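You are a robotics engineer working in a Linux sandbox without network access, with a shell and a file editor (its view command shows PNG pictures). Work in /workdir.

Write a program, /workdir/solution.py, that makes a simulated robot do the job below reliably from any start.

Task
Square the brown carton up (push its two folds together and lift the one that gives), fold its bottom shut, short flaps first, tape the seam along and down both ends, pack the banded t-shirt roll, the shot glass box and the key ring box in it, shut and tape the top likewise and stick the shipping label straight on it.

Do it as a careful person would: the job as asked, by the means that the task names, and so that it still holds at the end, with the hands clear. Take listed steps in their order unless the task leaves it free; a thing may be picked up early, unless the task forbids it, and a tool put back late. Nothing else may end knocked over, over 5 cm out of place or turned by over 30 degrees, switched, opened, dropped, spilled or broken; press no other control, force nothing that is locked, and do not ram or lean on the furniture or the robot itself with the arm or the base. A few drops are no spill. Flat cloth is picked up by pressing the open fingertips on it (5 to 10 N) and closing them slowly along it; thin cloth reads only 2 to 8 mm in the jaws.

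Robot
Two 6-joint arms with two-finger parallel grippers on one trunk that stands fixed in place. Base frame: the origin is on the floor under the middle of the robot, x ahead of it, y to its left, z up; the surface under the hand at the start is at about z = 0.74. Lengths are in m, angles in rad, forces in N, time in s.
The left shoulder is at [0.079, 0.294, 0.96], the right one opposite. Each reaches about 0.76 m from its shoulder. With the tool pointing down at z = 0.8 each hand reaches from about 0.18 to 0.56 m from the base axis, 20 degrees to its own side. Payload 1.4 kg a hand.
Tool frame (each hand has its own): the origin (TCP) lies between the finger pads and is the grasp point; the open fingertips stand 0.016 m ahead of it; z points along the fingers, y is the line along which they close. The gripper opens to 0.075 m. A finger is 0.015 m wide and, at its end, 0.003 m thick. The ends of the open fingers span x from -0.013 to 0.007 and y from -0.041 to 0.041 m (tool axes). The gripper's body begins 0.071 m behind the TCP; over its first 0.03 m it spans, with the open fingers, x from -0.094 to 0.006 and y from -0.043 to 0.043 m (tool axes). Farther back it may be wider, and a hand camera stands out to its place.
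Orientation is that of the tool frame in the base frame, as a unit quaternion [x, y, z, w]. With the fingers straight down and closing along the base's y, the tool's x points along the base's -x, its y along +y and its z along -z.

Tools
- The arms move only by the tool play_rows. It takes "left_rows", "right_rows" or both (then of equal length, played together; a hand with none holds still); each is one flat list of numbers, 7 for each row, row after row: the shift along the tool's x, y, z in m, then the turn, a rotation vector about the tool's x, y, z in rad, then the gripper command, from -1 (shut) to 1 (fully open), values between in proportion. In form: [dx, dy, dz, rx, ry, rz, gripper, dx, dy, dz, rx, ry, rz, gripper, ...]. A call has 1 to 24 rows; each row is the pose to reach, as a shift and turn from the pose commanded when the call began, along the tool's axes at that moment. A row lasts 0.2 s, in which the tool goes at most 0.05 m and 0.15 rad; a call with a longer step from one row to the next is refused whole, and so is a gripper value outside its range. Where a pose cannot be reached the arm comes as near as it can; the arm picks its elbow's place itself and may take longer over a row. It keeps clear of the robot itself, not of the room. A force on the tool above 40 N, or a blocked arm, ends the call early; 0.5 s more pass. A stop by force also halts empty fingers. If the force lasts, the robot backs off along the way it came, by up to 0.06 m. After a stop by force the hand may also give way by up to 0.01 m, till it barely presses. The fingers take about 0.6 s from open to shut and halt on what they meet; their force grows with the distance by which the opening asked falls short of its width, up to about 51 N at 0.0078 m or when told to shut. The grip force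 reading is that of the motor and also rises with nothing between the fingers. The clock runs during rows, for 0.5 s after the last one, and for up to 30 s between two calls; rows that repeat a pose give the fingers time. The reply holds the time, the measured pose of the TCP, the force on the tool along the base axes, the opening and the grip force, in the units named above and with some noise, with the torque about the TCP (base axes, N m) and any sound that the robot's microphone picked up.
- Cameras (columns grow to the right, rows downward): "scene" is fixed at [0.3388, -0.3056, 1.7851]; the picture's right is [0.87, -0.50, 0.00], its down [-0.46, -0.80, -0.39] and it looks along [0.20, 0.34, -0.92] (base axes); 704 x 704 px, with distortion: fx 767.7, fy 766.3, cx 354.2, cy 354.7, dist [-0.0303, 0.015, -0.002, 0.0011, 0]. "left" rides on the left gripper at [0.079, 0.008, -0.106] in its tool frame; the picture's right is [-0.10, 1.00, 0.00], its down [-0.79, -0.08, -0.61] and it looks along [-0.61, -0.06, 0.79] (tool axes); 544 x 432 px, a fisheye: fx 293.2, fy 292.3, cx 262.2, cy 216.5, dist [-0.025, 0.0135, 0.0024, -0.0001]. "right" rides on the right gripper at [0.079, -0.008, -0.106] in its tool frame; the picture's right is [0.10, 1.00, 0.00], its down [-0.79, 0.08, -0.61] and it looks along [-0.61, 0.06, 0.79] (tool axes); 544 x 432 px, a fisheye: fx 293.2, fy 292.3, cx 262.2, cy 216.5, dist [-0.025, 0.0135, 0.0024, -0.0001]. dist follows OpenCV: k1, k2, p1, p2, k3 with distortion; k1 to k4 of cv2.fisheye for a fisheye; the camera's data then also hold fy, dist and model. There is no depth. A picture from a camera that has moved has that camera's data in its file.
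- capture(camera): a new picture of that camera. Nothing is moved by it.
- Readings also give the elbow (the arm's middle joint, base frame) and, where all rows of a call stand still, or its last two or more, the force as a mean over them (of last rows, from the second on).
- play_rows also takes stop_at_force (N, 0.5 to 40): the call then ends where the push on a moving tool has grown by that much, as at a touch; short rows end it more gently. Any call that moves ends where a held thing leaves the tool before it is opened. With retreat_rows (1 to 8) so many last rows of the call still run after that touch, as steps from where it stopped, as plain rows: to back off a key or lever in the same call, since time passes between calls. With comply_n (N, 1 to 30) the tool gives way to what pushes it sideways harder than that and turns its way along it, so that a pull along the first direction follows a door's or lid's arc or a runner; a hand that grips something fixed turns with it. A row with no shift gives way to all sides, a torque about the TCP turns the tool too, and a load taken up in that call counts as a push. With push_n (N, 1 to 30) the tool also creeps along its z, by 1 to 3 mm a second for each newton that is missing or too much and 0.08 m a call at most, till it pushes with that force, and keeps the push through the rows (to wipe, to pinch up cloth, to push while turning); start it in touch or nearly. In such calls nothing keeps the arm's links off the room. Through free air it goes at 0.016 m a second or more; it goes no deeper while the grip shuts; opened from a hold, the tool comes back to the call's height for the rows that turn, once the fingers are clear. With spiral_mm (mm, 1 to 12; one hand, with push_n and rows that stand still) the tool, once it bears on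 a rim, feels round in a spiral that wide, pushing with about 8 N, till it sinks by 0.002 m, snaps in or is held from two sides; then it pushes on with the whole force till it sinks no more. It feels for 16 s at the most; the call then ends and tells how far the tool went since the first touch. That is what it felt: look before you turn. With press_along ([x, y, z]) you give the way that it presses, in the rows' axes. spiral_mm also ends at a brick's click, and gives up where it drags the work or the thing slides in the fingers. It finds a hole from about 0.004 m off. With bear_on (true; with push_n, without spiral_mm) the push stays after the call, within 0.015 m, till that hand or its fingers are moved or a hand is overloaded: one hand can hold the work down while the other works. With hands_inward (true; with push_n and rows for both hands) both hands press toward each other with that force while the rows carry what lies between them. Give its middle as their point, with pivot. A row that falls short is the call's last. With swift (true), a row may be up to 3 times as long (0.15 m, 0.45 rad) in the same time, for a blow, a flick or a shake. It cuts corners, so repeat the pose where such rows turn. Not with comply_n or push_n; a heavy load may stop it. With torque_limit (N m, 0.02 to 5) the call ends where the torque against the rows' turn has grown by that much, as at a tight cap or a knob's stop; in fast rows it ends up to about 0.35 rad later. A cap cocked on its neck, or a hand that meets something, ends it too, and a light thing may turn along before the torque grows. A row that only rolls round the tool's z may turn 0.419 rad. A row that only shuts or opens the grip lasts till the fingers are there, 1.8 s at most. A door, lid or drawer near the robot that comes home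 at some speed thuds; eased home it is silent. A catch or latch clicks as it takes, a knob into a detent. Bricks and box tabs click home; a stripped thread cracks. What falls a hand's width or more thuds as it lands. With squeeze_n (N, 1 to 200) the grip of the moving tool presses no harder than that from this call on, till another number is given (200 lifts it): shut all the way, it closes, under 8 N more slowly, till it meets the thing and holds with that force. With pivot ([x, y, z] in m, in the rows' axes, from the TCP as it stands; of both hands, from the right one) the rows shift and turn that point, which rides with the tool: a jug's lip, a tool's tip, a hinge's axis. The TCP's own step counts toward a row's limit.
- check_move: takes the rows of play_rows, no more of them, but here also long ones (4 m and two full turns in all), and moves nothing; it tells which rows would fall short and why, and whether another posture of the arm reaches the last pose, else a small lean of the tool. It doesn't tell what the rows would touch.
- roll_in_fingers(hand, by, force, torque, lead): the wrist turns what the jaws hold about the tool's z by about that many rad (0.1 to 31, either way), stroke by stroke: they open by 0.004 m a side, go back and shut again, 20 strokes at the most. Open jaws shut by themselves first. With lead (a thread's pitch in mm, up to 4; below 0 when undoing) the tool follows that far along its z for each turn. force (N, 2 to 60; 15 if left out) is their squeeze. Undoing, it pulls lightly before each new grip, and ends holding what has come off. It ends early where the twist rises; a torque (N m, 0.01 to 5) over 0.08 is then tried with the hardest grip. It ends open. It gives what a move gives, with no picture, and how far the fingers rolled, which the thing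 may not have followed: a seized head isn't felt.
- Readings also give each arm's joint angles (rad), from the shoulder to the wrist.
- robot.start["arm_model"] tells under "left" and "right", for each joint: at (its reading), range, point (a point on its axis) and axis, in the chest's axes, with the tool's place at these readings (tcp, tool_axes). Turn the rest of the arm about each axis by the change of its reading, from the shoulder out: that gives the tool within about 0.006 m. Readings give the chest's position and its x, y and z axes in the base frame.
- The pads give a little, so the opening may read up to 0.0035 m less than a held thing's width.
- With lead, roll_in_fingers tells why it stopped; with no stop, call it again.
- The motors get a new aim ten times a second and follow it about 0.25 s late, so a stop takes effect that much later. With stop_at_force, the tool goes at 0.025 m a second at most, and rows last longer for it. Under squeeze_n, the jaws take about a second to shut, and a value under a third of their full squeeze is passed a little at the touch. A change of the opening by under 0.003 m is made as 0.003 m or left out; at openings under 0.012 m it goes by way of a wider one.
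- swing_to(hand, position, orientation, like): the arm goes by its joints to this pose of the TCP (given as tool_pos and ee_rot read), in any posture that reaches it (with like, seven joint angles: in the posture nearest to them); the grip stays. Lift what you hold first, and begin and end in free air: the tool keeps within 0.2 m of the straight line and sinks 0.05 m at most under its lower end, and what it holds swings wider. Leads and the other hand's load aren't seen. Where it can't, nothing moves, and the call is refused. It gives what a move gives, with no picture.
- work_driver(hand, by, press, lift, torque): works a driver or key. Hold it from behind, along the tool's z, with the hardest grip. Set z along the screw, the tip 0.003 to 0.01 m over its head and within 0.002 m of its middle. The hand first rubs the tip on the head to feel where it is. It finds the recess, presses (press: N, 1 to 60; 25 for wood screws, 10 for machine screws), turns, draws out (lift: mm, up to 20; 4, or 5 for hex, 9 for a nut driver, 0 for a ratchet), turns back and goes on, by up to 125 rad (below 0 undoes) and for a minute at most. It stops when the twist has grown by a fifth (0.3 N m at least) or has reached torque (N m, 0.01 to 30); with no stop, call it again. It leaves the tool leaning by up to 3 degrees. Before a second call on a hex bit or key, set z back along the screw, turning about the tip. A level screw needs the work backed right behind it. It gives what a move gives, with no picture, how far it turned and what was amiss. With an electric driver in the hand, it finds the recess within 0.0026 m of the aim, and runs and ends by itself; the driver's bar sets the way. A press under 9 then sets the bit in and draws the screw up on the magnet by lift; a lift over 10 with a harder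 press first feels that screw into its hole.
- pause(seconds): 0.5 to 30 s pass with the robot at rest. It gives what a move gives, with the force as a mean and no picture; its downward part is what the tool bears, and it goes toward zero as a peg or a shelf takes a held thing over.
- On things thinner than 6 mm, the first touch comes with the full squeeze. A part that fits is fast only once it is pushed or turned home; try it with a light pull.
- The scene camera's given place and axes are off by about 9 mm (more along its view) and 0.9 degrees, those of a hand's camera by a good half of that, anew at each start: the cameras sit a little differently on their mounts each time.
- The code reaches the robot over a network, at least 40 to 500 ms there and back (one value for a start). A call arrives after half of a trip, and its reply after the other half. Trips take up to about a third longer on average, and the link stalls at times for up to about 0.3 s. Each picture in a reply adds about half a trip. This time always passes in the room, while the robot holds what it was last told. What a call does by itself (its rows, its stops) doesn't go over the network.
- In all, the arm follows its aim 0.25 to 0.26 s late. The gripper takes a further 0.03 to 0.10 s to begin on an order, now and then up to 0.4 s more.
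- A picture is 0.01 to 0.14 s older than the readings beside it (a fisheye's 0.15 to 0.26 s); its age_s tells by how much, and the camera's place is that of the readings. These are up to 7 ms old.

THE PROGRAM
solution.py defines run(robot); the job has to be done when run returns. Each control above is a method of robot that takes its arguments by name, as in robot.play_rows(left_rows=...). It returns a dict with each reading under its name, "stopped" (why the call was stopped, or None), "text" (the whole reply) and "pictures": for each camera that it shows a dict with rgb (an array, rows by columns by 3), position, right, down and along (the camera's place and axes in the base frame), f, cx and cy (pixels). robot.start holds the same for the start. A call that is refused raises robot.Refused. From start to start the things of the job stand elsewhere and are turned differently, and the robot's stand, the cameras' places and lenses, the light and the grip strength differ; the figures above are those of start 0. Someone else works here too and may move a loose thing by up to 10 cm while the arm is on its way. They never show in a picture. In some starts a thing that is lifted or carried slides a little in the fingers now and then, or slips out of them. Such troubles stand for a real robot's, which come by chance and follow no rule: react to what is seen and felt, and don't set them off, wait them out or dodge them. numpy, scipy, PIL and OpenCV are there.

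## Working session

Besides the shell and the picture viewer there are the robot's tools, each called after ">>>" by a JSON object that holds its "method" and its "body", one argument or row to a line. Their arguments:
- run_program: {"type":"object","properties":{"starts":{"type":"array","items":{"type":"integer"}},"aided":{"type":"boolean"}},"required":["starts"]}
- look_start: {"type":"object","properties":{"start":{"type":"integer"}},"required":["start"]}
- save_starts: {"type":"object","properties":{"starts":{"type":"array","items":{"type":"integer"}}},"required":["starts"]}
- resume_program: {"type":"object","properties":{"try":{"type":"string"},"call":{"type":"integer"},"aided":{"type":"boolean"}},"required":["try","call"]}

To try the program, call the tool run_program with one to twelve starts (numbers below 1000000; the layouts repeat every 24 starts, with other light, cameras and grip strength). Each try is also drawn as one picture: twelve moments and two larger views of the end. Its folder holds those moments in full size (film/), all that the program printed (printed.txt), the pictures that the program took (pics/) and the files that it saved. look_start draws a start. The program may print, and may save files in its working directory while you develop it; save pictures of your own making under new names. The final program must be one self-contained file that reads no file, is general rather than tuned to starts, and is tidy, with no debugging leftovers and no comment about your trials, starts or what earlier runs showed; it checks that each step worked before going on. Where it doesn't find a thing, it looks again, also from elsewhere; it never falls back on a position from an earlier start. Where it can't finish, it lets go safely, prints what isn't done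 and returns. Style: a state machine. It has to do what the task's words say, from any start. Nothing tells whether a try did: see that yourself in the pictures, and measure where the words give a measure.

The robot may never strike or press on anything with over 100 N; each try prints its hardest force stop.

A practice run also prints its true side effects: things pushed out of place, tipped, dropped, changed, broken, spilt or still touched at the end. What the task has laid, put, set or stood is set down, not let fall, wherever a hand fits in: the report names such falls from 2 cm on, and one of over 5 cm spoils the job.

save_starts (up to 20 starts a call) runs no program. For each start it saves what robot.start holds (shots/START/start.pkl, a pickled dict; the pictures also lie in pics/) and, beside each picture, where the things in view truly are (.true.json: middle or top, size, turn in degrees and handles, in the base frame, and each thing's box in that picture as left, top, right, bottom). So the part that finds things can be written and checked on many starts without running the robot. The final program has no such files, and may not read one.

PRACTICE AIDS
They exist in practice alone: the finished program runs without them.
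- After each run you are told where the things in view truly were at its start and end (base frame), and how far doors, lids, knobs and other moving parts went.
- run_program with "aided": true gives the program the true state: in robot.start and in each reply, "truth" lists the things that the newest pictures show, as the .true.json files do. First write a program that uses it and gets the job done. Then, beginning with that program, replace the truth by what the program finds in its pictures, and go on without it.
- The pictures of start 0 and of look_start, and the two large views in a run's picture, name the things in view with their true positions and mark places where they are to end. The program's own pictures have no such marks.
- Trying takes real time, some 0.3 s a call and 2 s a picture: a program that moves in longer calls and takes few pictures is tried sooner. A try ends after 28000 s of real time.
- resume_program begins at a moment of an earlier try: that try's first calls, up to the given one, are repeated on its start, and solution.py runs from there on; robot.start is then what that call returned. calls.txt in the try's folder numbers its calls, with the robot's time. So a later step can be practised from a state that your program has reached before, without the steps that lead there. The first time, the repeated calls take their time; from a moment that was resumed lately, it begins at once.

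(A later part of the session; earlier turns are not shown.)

View /workdir/runs/107_start21/film.png

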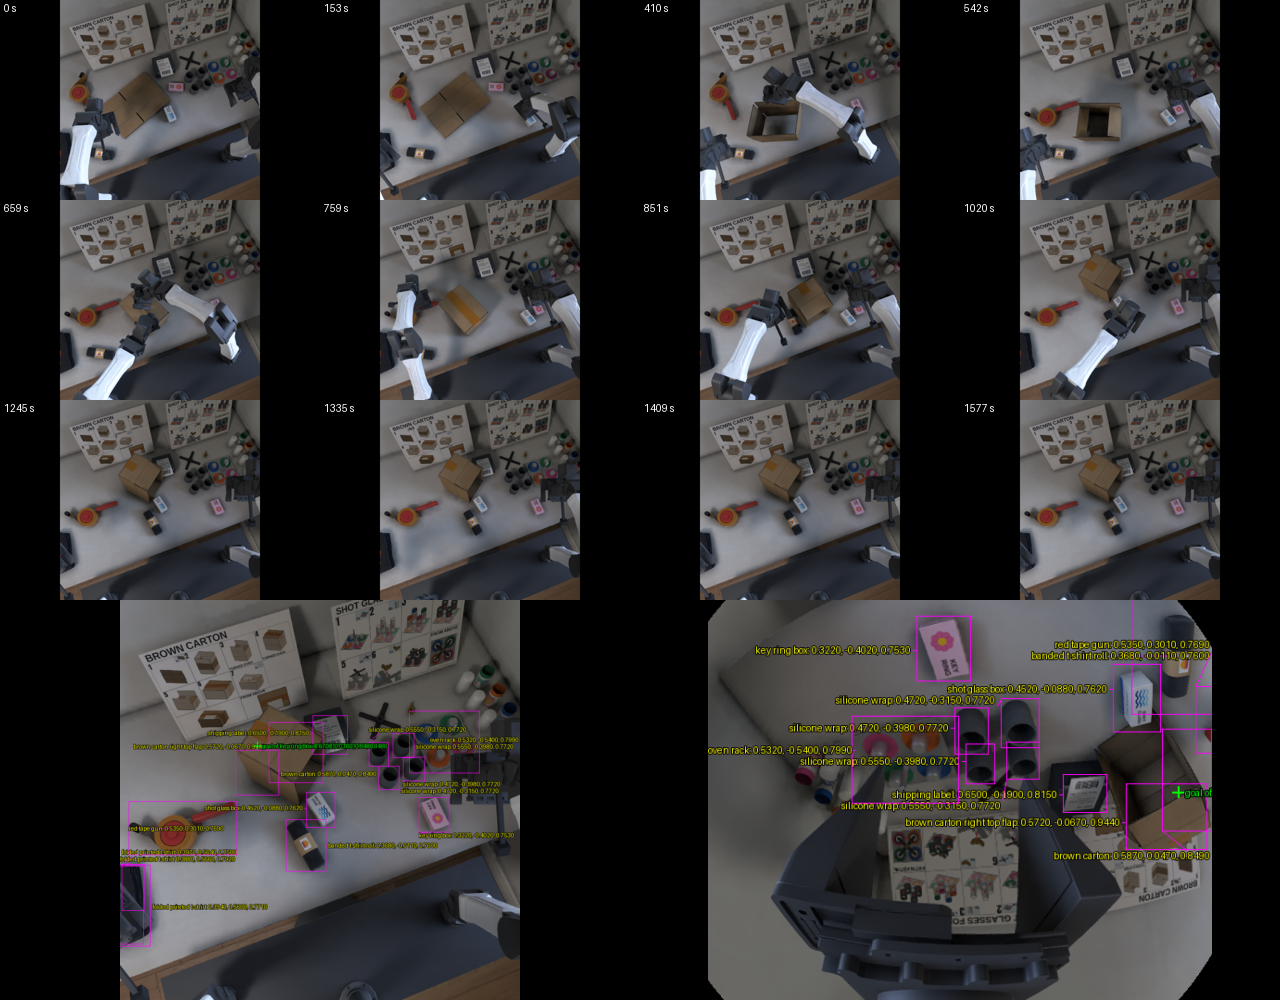

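```bash
cd /workdir; grep -n "fold_short" runs/107_start256/moves.txt | grep " l " | awk 'NR<=14 || (NR>=19 && NR<=34)' | cut -d: -f2- | cut -c1-130; grep -B1 -A7 "== fold_short" runs/107_start256/log.txt | head -34 | cut -c1-170; cat dev/build; ls dev/x x 2>/dev/null
```

```text
#178 fold_short 1922 l 11 at [ 371  170 1018] F [-1  0  0] q [ 0.4   0.29  0.    1.34  1.36  1.57 -0.11] gap 0.0497
#179 fold_short 1922 l 3 at [380 166 976] F [0 0 2] q [ 0.4   0.31  0.    1.48  1.2   1.57 -0.11] gap 0.0497
#180 fold_short 1922 l 5 at [380 167 976] F [ 2 -2  3] q [ 0.4   0.3   0.    1.49  1.2   1.57 -0.11] gap 0.0026
#181 fold_short 1922 l 10 at [360 128 957] F [0 2 1] q [0.85 0.52 0.   1.5  1.29 2.44 0.33] gap 0.0026
#182 fold_short 1922 l 6 at [369 145 970] F [-4  1 -1] q [0.66 0.33 0.   1.54 1.17 2.03 0.08] gap 0.0026
#183 fold_short 1922 l 5 at [368 144 969] F [0 0 1] q [0.66 0.33 0.   1.54 1.17 2.01 0.07] gap 0.0396
#184 fold_short 1922 l 2 at [ 352  131 1012] F [-3  2 -3] q [0.71 0.33 0.   1.37 1.38 2.01 0.13] gap 0.0396
#185 fold_short 1922 l 14 at [ 235  454 1007] F [ 2 -1  1] q [-0.69 -0.23  0.    1.93  1.18  1.57  0.  ] gap 0.0396
#187 fold_short 1922 l 17 at [ 287  -30 1016] F [ 0  2 -2] q [0.98 0.39 0.   1.21 1.26 1.74 0.43] gap 0.0495
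#188 fold_short 1922 l 3 at [300 -39 977] F [-1  0  2] q [0.96 0.44 0.   1.31 1.12 1.74 0.41] gap 0.0495
#189 fold_short 1922 l 5 at [301 -38 976] F [ 0 -1  1] q [0.96 0.44 0.   1.32 1.11 1.74 0.41] gap 0.0026
#190 fold_short 1922 l 4 at [323 -39 977] F [-2  2 -2] q [0.92 0.5  0.   1.21 1.16 1.74 0.44] gap 0.0026
#191 fold_short 1922 l 1 at [325 -37 977] F [-2  1 -2] q [0.92 0.5  0.   1.21 1.16 1.74 0.43] gap 0.0026
#192 fold_short 1922 l 10 at [345   6 958] F [-1 -1  2] q [0.47 0.3  0.   1.85 0.48 0.78 0.42] gap 0.0026
#198 fold_short 1935 l 11 at [381 176 984] F [-2  0 -1] q [ 0.19  0.34  0.    1.45  1.25  1.17 -0.14] gap 0.0
#200 fold_short 1936 l 22 at [366 125 925] F [2 1 5] q [0.4  0.3  0.   1.72 0.92 1.34 0.07] gap 0.0
#202 fold_short 1938 l 7 at [370 147 978] F [-4  0 -1] q [ 0.29  0.3   0.    1.52  1.18  1.22 -0.03] gap 0.0
#203 fold_short 1940 l 11 at [ 238  456 1009] F [0 1 1] q [-0.7  -0.22  0.    1.92  1.18  1.56 -0.  ] gap 0.0
#370 fold_short 1922 l 21 at [432  85 943] F [ 2 -1  1] q [ 0.5   0.48  0.    1.38  1.03  1.34 -0.89] gap 0.0497
#371 fold_short 1922 l 3 at [439  70 904] F [0 1 1] q [ 0.53  0.55  0.    1.43  0.9   1.34 -0.88] gap 0.0497
#372 fold_short 1922 l 5 at [437  71 903] F [2 0 3] q [ 0.52  0.55  0.    1.43  0.91  1.33 -0.87] gap 0.0031
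#373 fold_short 1922 l 16 at [383 154 902] F [0 0 0] q [0.44 0.25 0.   1.87 0.73 1.65 0.11] gap 0.0026
#374 fold_short 1922 l 2 at [385 162 903] F [ 2 -1 -1] q [0.42 0.24 0.   1.87 0.73 1.65 0.1 ] gap 0.0026
#375 fold_short 1922 l 10 at [379 123 914] F [-3  8 15] q [0.82 0.61 0.   1.51 1.15 2.47 0.46] gap 0.0242
#376 fold_short 1922 l 6 at [383 128 908] F [ 0 -1  8] q [0.66 0.35 0.   1.76 0.82 2.04 0.26] gap 0.0099
#377 fold_short 1922 l 5 at [381 134 900] F [ 0 -2  2] q [0.66 0.37 0.   1.77 0.82 2.06 0.25] gap 0.0398
#378 fold_short 1922 l 2 at [358 125 935] F [-2  2 -2] q [0.72 0.32 0.   1.69 1.   2.08 0.31] gap 0.0398
#379 fold_short 1922 l 12 at [ 238  453 1006] F [ 2 -1  0] q [-0.68 -0.24  0.    1.94  1.17  1.57  0.01] gap 0.0398
#381 fold_short 1922 l 18 at [298 -72 946] F [ 2 -3  1] q [0.98 0.79 0.   0.85 1.44 1.72 0.68] gap 0.0497
#382 fold_short 1922 l 3 at [304 -73 904] F [ 4 -6  2] q [0.97 0.79 0.   1.02 1.26 1.72 0.68] gap 0.0497
  #177 scene find_carton c [0.362 0.06  0.865] yaw 72.9 up 1.00 shear 12 flaps [ 2. -0. -2. -3.] | off [-2.8 -1.  -1.1] 0.3 shear 0 flaps [ 2. -0. -3.  0.] (2.4s)
== fold_short #177 t=340
fold left 0 [  0.015 -10.     -1.   ]
  #186 scene find_carton c [0.353 0.056 0.865] yaw 68.7 up 1.00 shear 8 flaps [27. -2. -2. -3.] | off [-2.7 -1.9 -1.1] 0.2 shear 1 flaps [ 2. -2. -2.  0.] (2.4s)
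fold left 2 [-0.015 20.     1.   ]
  #197 scene find_carton c [0.372 0.057 0.865] yaw 71.4 up 1.00 shear 7 flaps [27. -2. 20. -2.] | off [-3.  -1.4 -1.1] 0.5 shear 1 flaps [ 0.  0. -1.  0.] (2.6s)
  check swept #201 c [0.377 0.058 0.866] yaw 70.7 up 1.00 shear 3 flaps [100.  -2.  96.  -2.] 
  #204 scene find_carton c [0.373 0.058 0.865] yaw 71.6 up 1.00 shear 4 flaps [45. -1. 48. -3.] | off [-3.7 -1.1 -1.3] 0.4 shear 1 flaps [-6.  0. -1. -2.] (2.5s)
  #205 scene find_carton c [0.373 0.058 0.865] yaw 71.6 up 1.00 shear 4 flaps [44. -1. 48. -3.] | off [-3.7 -0.9 -1.3] 0.4 shear 1 flaps [-8.  1. -1. -2.] (2.3s)
--
  #369 scene find_carton c [0.339 0.042 0.793] yaw 7.7 up 1.00 shear -1 flaps [ 5. 11. -2. -0.] | off [-1.4  1.1  1. ] 0.6 shear -1 flaps [-0. -0. -2. -1.] (2.2s)
== fold_short #369 t=737
fold left 0 [  0.015 -20.     -1.   ]
  #380 scene find_carton c [0.364 0.028 0.793] yaw 74.1 up 1.00 shear 0 flaps [ 6.  9. -4. -0.] | off [-2.9  3.9  1. ] 0.6 shear 1 flaps [-19.  -2.  -4.  -1.] (2.5s)
fold left 2 [-0.03 10.    1.  ]
  #391 scene find_carton c [0.38  0.077 0.793] yaw 73.4 up 1.00 shear 0 flaps [ 5.  9. -2.  0.] | off [-3.2  3.7  1. ] 0.5 shear 1 flaps [ 4.  0. -3.  0.] (2.4s)
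fold right 3 [ 0. 30.  1.]
  #402 scene find_carton c [0.369 0.067 0.793] yaw 72.9 up 1.00 shear 0 flaps [ 6.  9. -3.  1.] | off [-3.3  4.4  1. ] 0.3 shear 1 flaps [ 5.  0. -4. -1.] (2.5s)
** TROUBLE fold_short #402 a short flap's crease has not given ['fold_short:1927']
--
  #410 scene find_carton c [0.369 0.066 0.793] yaw 72.8 up 1.00 shear 0 flaps [ 6.  9. -2.  1.] | off [-3.5  4.   1. ] 0.4 shear 1 flaps [ 5.  0. -4.  0.] (2.2s)
== fold_short #410 t=819
fold left 0 [  0.015 -20.     -1.   ]
  #420 scene find_carton c [0.368 0.029 0.793] yaw 73.7 up 1.00 shear 0 flaps [ 4.  9. -3.  0.] | off [-3.4  4.3  1. ] 0.4 shear 1 flaps [-21.  -0.  -4.  -1.] (2.2s)
fold left 2 [-0.03 10.    1.  ]
  #431 scene find_carton c [0.376 0.075 0.793] yaw 72.0 up 1.00 shear 0 flaps [ 3.  9. -3.  1.] | off [-3.1  4.   1. ] 0.3 shear 1 flaps [ 4.  0. -4.  0.] (2.2s)
fold right 3 [ 0. 30.  1.]
  #442 scene find_carton c [0.367 0.065 0.793] yaw 72.5 up 1.00 shear 0 flaps [ 4.  9. -3. -0.] | off [-3.2  4.2  1. ] 0.5 shear 1 flaps [ 5.  0. -4. -1.] (2.3s)
** TROUBLE fold_short #442 a short flap's crease has not given ['fold_short:1927']
--
  #450 scene find_carton c [0.367 0.064 0.793] yaw 72.4 up 1.00 shear 0 flaps [ 4.  9. -3. -0.] | off [-3.2  4.   1. ] 0.5 shear 1 flaps [ 5. -0. -4. -1.] (2.5s)
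== fold_short #450 t=894
fold left 0 [  0.015 -20.     -1.   ]
  #460 scene find_carton c [0.369 0.033 0.793] yaw 72.5 up 1.00 shear 0 flaps [ 4.  9. -3. -0.] | off [-3.2  4.1  1. ] 0.6 shear 1 flaps [-21.   0.  -4.  -1.] (2.3s)
#!/usr/bin/env python3
# build [run:call] [NAME=value ...]   -> dev solution.py
import sys,glob,base64,py_compile
s="".join(open(f).read() for f in sorted(glob.glob('/workdir/src/*.py')))+open('/workdir/dev/harness.py').read()
for a in sys.argv[1:]:
    if '=' in a: s+=a+"\n"
    elif a.endswith('.py'): s+=open(a).read()
    else:
        r,*st,n=a.split(':'); f=glob.glob('/workdir/runs/%03d_start%s/ck_%04d_*.pkl'%(int(r),st[0] if st else '*',int(n)))[0]
        s+='RESUME = %r\n'%base64.b64encode(open(f,'rb').read()).decode(); print('resume',f.split('/')[-2],'call',int(n),f.split('/')[-1])
open('/workdir/solution.py','w').write(s); py_compile.compile('/workdir/solution.py',doraise=True)
x:
a1.py
a2.py
a3.py
a4.py
block.py
block2.py
block3.py
```

```bash
cd /workdir; ls; wc -l src/*
```

```text
__pycache__
dev
pics
runs
shots
solution.py
src
start0
tmp
x
   139 src/1_geometry.py
   360 src/2_arms.py
    94 src/3_things.py
    74 src/4_camera.py
   193 src/5_eyes.py
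   198 src/5_eyes_carton.py
   128 src/6_calibration.py
   188 src/7_bench.py
   824 src/8_job.py
  2198 total
```

```bash
cd /workdir; cat src/7_bench.py src/6_calibration.py
```

```text
# ------------------------------------------------------------------------------------------------ looking and handling

Held = namedtuple("Held", "name grip home")


def aside_pose(arm, azimuth):
    """A hand drawn in near its shoulder, swung outward by the azimuth."""
    axes = rot(UP, arm.side * azimuth)
    return pose(arm.base + axes @ [0.24, 0, 0.04], axes @ axes_zx([0.3, 0, -1], -X))


def carried(name, grip):
    """The load of a thing that is held by the given grip."""
    back = inv(grip)
    if name == GUN:
        balls = np.column_stack([apply(back, GUN_BALLS[:, :3]), GUN_BALLS[:, 3]])
        return Load(balls, GUN_WEIGHT, apply(back, GUN_MIDDLE), apply(back, ROLLER))
    length, width, height = GOODS[name].size
    centres = apply(back, grid([(width - length) / 2, 0, (length - width) / 2], [0], [height / 2]))
    return Load(np.column_stack([centres, [0.03] * 3]), 1.0, centres[1])


def jaws_for(name):
    return 0.06 if name == GUN else GOODS[name].size[1] + 0.02


class Bench:
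    """What is known of the things on the table, and the ways to find them, take them and put them down."""

    def __init__(self, robot):
        self.rig = Rig(robot)
        self.eyes = Eyes(self.rig)
        self.arms = self.left, self.right = self.rig.arms
        self.carton, self.places, self.clutter, self.view = None, {}, np.zeros(MAP_SHAPE), None

    def room(self, *skip):
        skip += tuple(arm.held.name for arm in self.arms if arm.held)
        boxes = [b for name, T in self.places.items() if name not in skip for b in thing_boxes(name, T)]
        return Room(boxes + (self.carton.boxes() if self.carton and CARTON not in skip else []), self.clutter)

    def travel(self, arm, goal, width=None, margin=0.02):
        arm.travel(goal, self.room(), width, margin)

    def rest(self, arm, azimuth=0):
        if not near(arm.goal, aside_pose(arm, azimuth), 0.02, 8):
            self.travel(arm, aside_pose(arm, azimuth), margin=0.015)

    def clear_view(self, points, arms, allowed=0.03):
        """Swings those of the arms aside that hide the points from the scene camera."""
        for arm in arms:
            if self.eyes.hidden(points, arm) > allowed:
                self.rest(arm, min((0, 20, 40, 60, -15), key=lambda azimuth: 0.0002 * abs(azimuth)
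                                   + max(self.eyes.hidden(points, arm, aside_pose(arm, azimuth)), allowed)))

    def peer(self, arm, target):
        """A picture of a place from a hand's camera."""
        def eye(turn, pitch, distance):
            way = heading(arm.bearing(target) + turn)
            along = way * cos(pitch) - UP * sin(pitch)
            return [tip(target - distance * along, axes_zx(along, -way - UP) @ rot(Y, 18), CAMERA_IN_TOOL)]

        options = itertools.product((0, -25, 25), (40, 55, 70, 85, 100), (0.25, 0.3, 0.35))
        best = choose(arm, eye, options, replace(self.room(), other_arm=arm.other.shape()), hand_balls(WIDE_OPEN),
                      lambda turn, pitch, distance: 0.002 * (abs(turn) + abs(pitch - 80)))
        self.travel(arm, eye(*best)[0], WIDE_OPEN)
        return self.eyes.hand(arm)

    def views(self, points, arms):
        """Views of some points: from above, then with the arms swung right out, then from the hands' cameras."""
        if self.eyes.last.outside(points).mean() < 0.5:
            self.clear_view(points, arms)
            yield self.eyes.scene()
            for arm in arms:
                self.rest(arm, 60)
            yield self.eyes.scene()
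        middle = points.mean(0)
        for arm in sorted(arms, key=lambda arm: -arm.side * middle[1]):
            for shift in ((0, 0), (0.12, 0), (-0.08, 0), (0, 0.13), (0, -0.13)):
                with suppress(Trouble):
                    yield self.peer(arm, middle + [*shift, 0])
            self.rest(arm, 20)

    def search(self, what, finder, points, arms=None):
        for view in self.views(points, self.arms if arms is None else arms):
            found = finder(view)
            if found is not None:
                self.view = view
                return found
        raise Trouble(f"the {what} is not to be seen")

    def find(self, name, arms=None):
        """Finds a loose thing afresh, near where it was last seen."""
        was = self.places[name]
        points = np.vstack([box_points(b, 3) for b in thing_boxes(name, was)])
        self.places[name] = self.search(name, lambda view: find_thing(view, name, was), points, arms)
        return self.places[name]

    def find_carton(self, arms=None, finder=None):
        guess = self.carton
        points = np.vstack([box_points(b, 3) for b in guess.boxes()])
        self.carton = self.search(CARTON, lambda view: (finder or find_carton)(view, guess), points, arms)
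        return self.carton

    def approach(self, name, arm, pose_for, width, arms=None):
        """Brings a hand to the pose that `pose_for` gives for a thing's place, and makes sure that the thing is still there."""
        for _ in range(3):
            place = self.places[name]
            self.travel(arm, pose_for(place), width, 0.015)
            if still_there(self.eyes.hand(arm), name, place) or still_there(self.eyes.scene(), name, place):
                return place
            if near(self.find(name, arms), place, 0.005, 4):
                self.travel(arm, pose_for(place), width, 0.015)
                return place
        raise Trouble(f"the {name} does not stay in its place")

    def pick_up(self, name, arm, grip_for, arms=None):
        """Takes a thing from the table by the grip that `grip_for` gives for its place, and returns that grip."""
        width, squeeze = (HANDLE_WIDTH, 200) if name == GUN else (GOODS[name].size[1], GOODS[name].squeeze)
        place = self.approach(name, arm, lambda T: backed(T @ grip_for(T), 0.065), jaws_for(name), arms)
        grip = grip_for(place)
        arm.move(place @ grip, step=0.02)
        if arm.at[2, 3] - arm.goal[2, 3] > 0.012 or abs(arm.grip(0, squeeze) - width) > 0.006:
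            raise Trouble(f"the {name} is not in the jaws")
        arm.held, arm.load = Held(name, grip, place), carried(name, grip)
        arm.move(raised(place @ grip, 0.06), step=0.02)
        if arm.opening < width - 0.008:
            raise Trouble(f"the {name} has slipped out")
        return grip

    def set_down(self, arm, place):
        name, T = arm.held.name, place @ arm.held.grip
        self.travel(arm, raised(T, 0.05))
        arm.move(raised(T, 0.003), step=0.015)
        arm.load = Load()
        arm.move(raised(T, -0.002), hold=1)
        arm.grip(jaws_for(name))
        arm.held, self.places[name] = None, place
        arm.move(backed(T, 0.065))

    def draw_clear(self, arm):
        """After a setback: lets go of a flap, and draws the hand off whatever it touches."""
        if arm.held and arm.opening < 0.01:
            name, grip, home = arm.held
            self.places[name], arm.held = level(*(arm.at @ inv(grip))[:2, 3], home[2, 3], yaw_of(home)), None
        arm.move(arm.at, ORIGIN)
        if arm.held:
            ways = [moved(arm.at, [0, arm.side * aside, 0.03]) for aside in (0.02, 0)]
        else:
            arm.load = Load()
            arm.grip(max(arm.opening, 0.02))
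            ways = [raised(backed(arm.at, back), up) for back, up in ((0.045, 0.015), (0.02, 0.035), (0, 0.04), (0.04, 0))]
        ways = [T for T in ways if arm.reach(T) > 0.03]
        if ways:
            arm.move(ways[0], step=0.015)

    def let_go(self):
        """Draws both hands clear and sets down what they hold."""
        for arm in self.arms:
            with suppress(Trouble):
                self.draw_clear(arm)
        for arm in self.arms:
            if arm.held:
                with suppress(Trouble):
                    self.rest(arm.other)
                with suppress(Trouble):
                    self.set_down(arm, arm.held.home)

    def free_spot(self, name, spots, liked, arm, grips, room):
        """The place for a thing, of the spots (x, y, yaw), that is clear and near the liked one, and where the hand can
        take it by each kind of grip; `grips` lists for each kind the grips that would do."""
        outline = np.vstack([box_points(b, 4) for b in thing_boxes(name, pose())])
        places = np.array([level(x, y, liked[2, 3], yaw) for x, y, yaw in spots])
        points = outline @ np.swapaxes(places[:, :3, :3], 1, 2) + places[:, None, :3, 3]
        clear = np.minimum(room.distances(points).min((1, 2)), points[..., 0].min(1) - TABLE_EDGE + 0.015)
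        cost = 12 * np.maximum(0.025 - clear, 0) + 0.06 * self.eyes.last.outside(points).any(1)
        cost += np.linalg.norm(spots[:, :2] - liked[:2, 3], axis=1) + 0.0005 * np.abs(wrapped(spots[:, 2] - yaw_of(liked)))
        best = np.argsort(cost)[:1500]
        best = best[clear[best] > 0.003]
        if not len(best):
            raise Trouble(f"there is no room for the {name}")
        tool = hand_balls(jaws_for(name))
        eases = np.min([np.max([ease(arm, places[best, None] @ [grip, raised(grip, 0.06), backed(grip, 0.065)], room, tool)
                                for grip in kind], 0) for kind in grips], 0)
        k = np.argmin(cost[best] + 3 * np.maximum(0.2 - eases, 0))
        note("spot", name, spots[best[k]], round(clear[best[k]], 3), round(eases[k], 2))
        return places[best[k]]


# ------------------------------------------------------------------------------------------------------- calibration

# Patches that are easy to know again, as (x, y, height, half length, half width) in mm in the thing's frame.
LANDMARKS = {"t-shirt roll": [(0, 0, 39, 32, 15)], "shot glass box": [(0, 0, 45, 42, 20)], "key ring box": [(0, 0, 26, 43, 22)],
             GUN: [(127, 27, 55, 44, 44)], LABEL: [(-22, 0, 75, 30, 46), (38, 0, 75, 30, 46)],
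             CARTON: [(x, y, z, 28, 28) for x, z in ((180, 4), (30, 12), (-180, 8)) for y in (-115, 115)]}


def landmarks(view, places):
    """The patches that a view shows on the things, each as its middle and its look about that middle."""
    marks = []
    for name, T in places.items():
        for x, y, z, half_length, half_width in np.array(LANDMARKS[name]) / 1000:
            middle = np.array([*apply(T, [x, y, 0])[:2], TABLE + z])
            points = middle + grid(np.arange(-half_length, half_length, 0.003), np.arange(-half_width, half_width, 0.003), [0]) @ T[:3, :3].T
            if view.shows(points).all():
                marks.append((middle, Look(points - middle * [1, 1, 0], view.sample(view.tones, points))))
    return marks


def track(view, middle, look, span):
    """The pixel where a landmark shows, up to `span` from where it should."""
    def likeness(spots):
        return look.likeness(view, placed(look.points, spots))

    spots = grid(*[c + np.arange(-span, span + 0.001, 0.004) for c in middle[:2]], [0])
    if view.outside(middle, 10) or (view.eye - middle) @ UP < 0.4 * np.linalg.norm(view.eye - middle):
        return None
    spot, score = polish(likeness, spots[np.argmax(likeness(spots))], (0.002, 0.002, 3), 3)
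    if score > 0.6 and view.shows(placed(look.points, spot[None])).mean() > 0.95:
        return view.project([*spot[:2], middle[2]])
    return None


class Calibration:
    """How the cameras sit on their mounts and how far the arms are from their readings. Each of its numbers counts in
    units of the error that is to be expected."""

    SCENE = np.array([0.009, 0.009, 0.014, 0.013, 0.013, 0.013])
    MOUNT = np.array([0.004, 0.004, 0.004, 0.006, 0.006, 0.006])
    JOINTS, SAG = np.radians([0.4, 0.4, 0.4, 3.5, 0.5, 3.5]), np.radians([0, 0.6, 0.1, 0, -0.6, 0])
    BASE = 0.0015

    def __init__(self, numbers=np.zeros(36)):
        def nudge(change):
            return pose(change[:3], Rotation.from_rotvec(change[3:]).as_matrix())

        self.numbers, self.scene, self.mounts, self.links = numbers, nudge(self.SCENE * numbers[:6]), {}, {}
        for side, own in ((1.0, numbers[6:21]), (-1.0, numbers[21:])):
            # However the joints are off, the tool is about where it is read while it points down ahead of its shoulder.
            home, offsets = pose([0.35, 0.3 * side, 0.85], DOWN), self.SAG + self.JOINTS * own[6:12]
            shift = home[:3, 3] - Links(side, offsets).true_pose(home)[:3, 3] + self.BASE * own[12:]
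            self.mounts[side], self.links[side] = nudge(self.MOUNT * own[:6]), Links(side, offsets, shift)

    def correct(self, view, side=None, read=None):
        """Sets a view's pose; for a hand's camera it takes the arm's side and the tool's pose as read."""
        if side is None:
            view.pose = view.given @ self.scene
        else:
            view.pose = self.links[side].true_pose(read) @ inv(read) @ view.given @ self.mounts[side]
        return view

    def place(self, scene, seen):
        """Where a point of known height lies that the scene camera, taken as given, puts at `seen`."""
        camera = scene.given @ self.scene
        ray = camera[:3, :3] @ apply(inv(scene.given), seen)
        return camera[:3, 3] + ray * (seen[2] - camera[2, 3]) / ray[2]

    def misses(self, scene, sightings):
        """By how much the landmarks are missed in the hands' cameras, at their distance."""
        misses = []
        for side, read, view, marks, pixels in sightings:
            points = np.array([self.place(scene, mark) for mark in marks])
            self.correct(view, side, read)
            misses.append((view.project(points) - pixels) / view.focal * np.linalg.norm(points - view.eye, axis=1, keepdims=True))
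        return np.vstack(misses)

    def fitted(self, scene, sightings, noise):
        def residuals(numbers):
            off = Calibration(numbers).misses(scene, sightings) / noise
            square = (off ** 2).sum(1, keepdims=True) + 1e-9
            return np.concatenate([(off * np.sqrt(6 * np.log1p(square / 6) / square)).ravel(), numbers])

        return Calibration(least_squares(residuals, self.numbers, max_nfev=30).x)


def calibrated(scene, marks, hand_views):
    """Fits the calibration to the landmarks, which it looks for ever closer in the views from the hands."""
    fit = Calibration()
    for span, noise in ((0.06, 0.005), (0.016, 0.002)):
        sightings = []
        for side, read, view in hand_views:
            found = [(middle, track(fit.correct(view, side, read), fit.place(scene, middle), look, span)) for middle, look in marks]
            found = [pair for pair in found if pair[1] is not None]
            if found:
                sightings.append((side, read, view, *zip(*found)))
        if min(sum(sighting[0] == side for sighting in sightings) for side in (1, -1)) < 5:
            raise Trouble("the hands' cameras do not find the landmarks")
        fit = fit.fitted(scene, sightings, noise)
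    misses = np.linalg.norm(fit.misses(scene, sightings), axis=1)
    note("calibration", len(marks), len(misses), np.percentile(1000 * misses, [50, 90]), [np.degrees(l.offsets).round(1) for l in fit.links.values()])
    if np.median(misses) > 0.004:
        raise Trouble("the cameras and the arms do not agree")
    return fit


class Eyes:
    """The three cameras, brought into line with the arms."""

    def __init__(self, rig):
        self.rig, self.calibration, self.last = rig, Calibration(), None

    def scene(self):
        centres, radii = zip(*[arm.shape() for arm in self.rig.arms])
        self.last = self.calibration.correct(View(self.rig.picture("scene"), (np.vstack(centres), np.hstack(radii) + 0.008)))
        return self.last

    def hand(self, arm):
        picture = self.rig.picture(arm.name)
        centres, radii = zip([part[8:22] for part in arm.shape()], arm.other.shape())
        return self.calibration.correct(View(picture, (np.vstack(centres), np.hstack(radii))), arm.side, arm.read)

    def hidden(self, points, arm, T=None):
        """The share of the points that an arm hides from the scene camera."""
        centres, radii = arm.shape(T)
        return self.last.hidden(points, (centres, radii + 0.008)).mean()
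```

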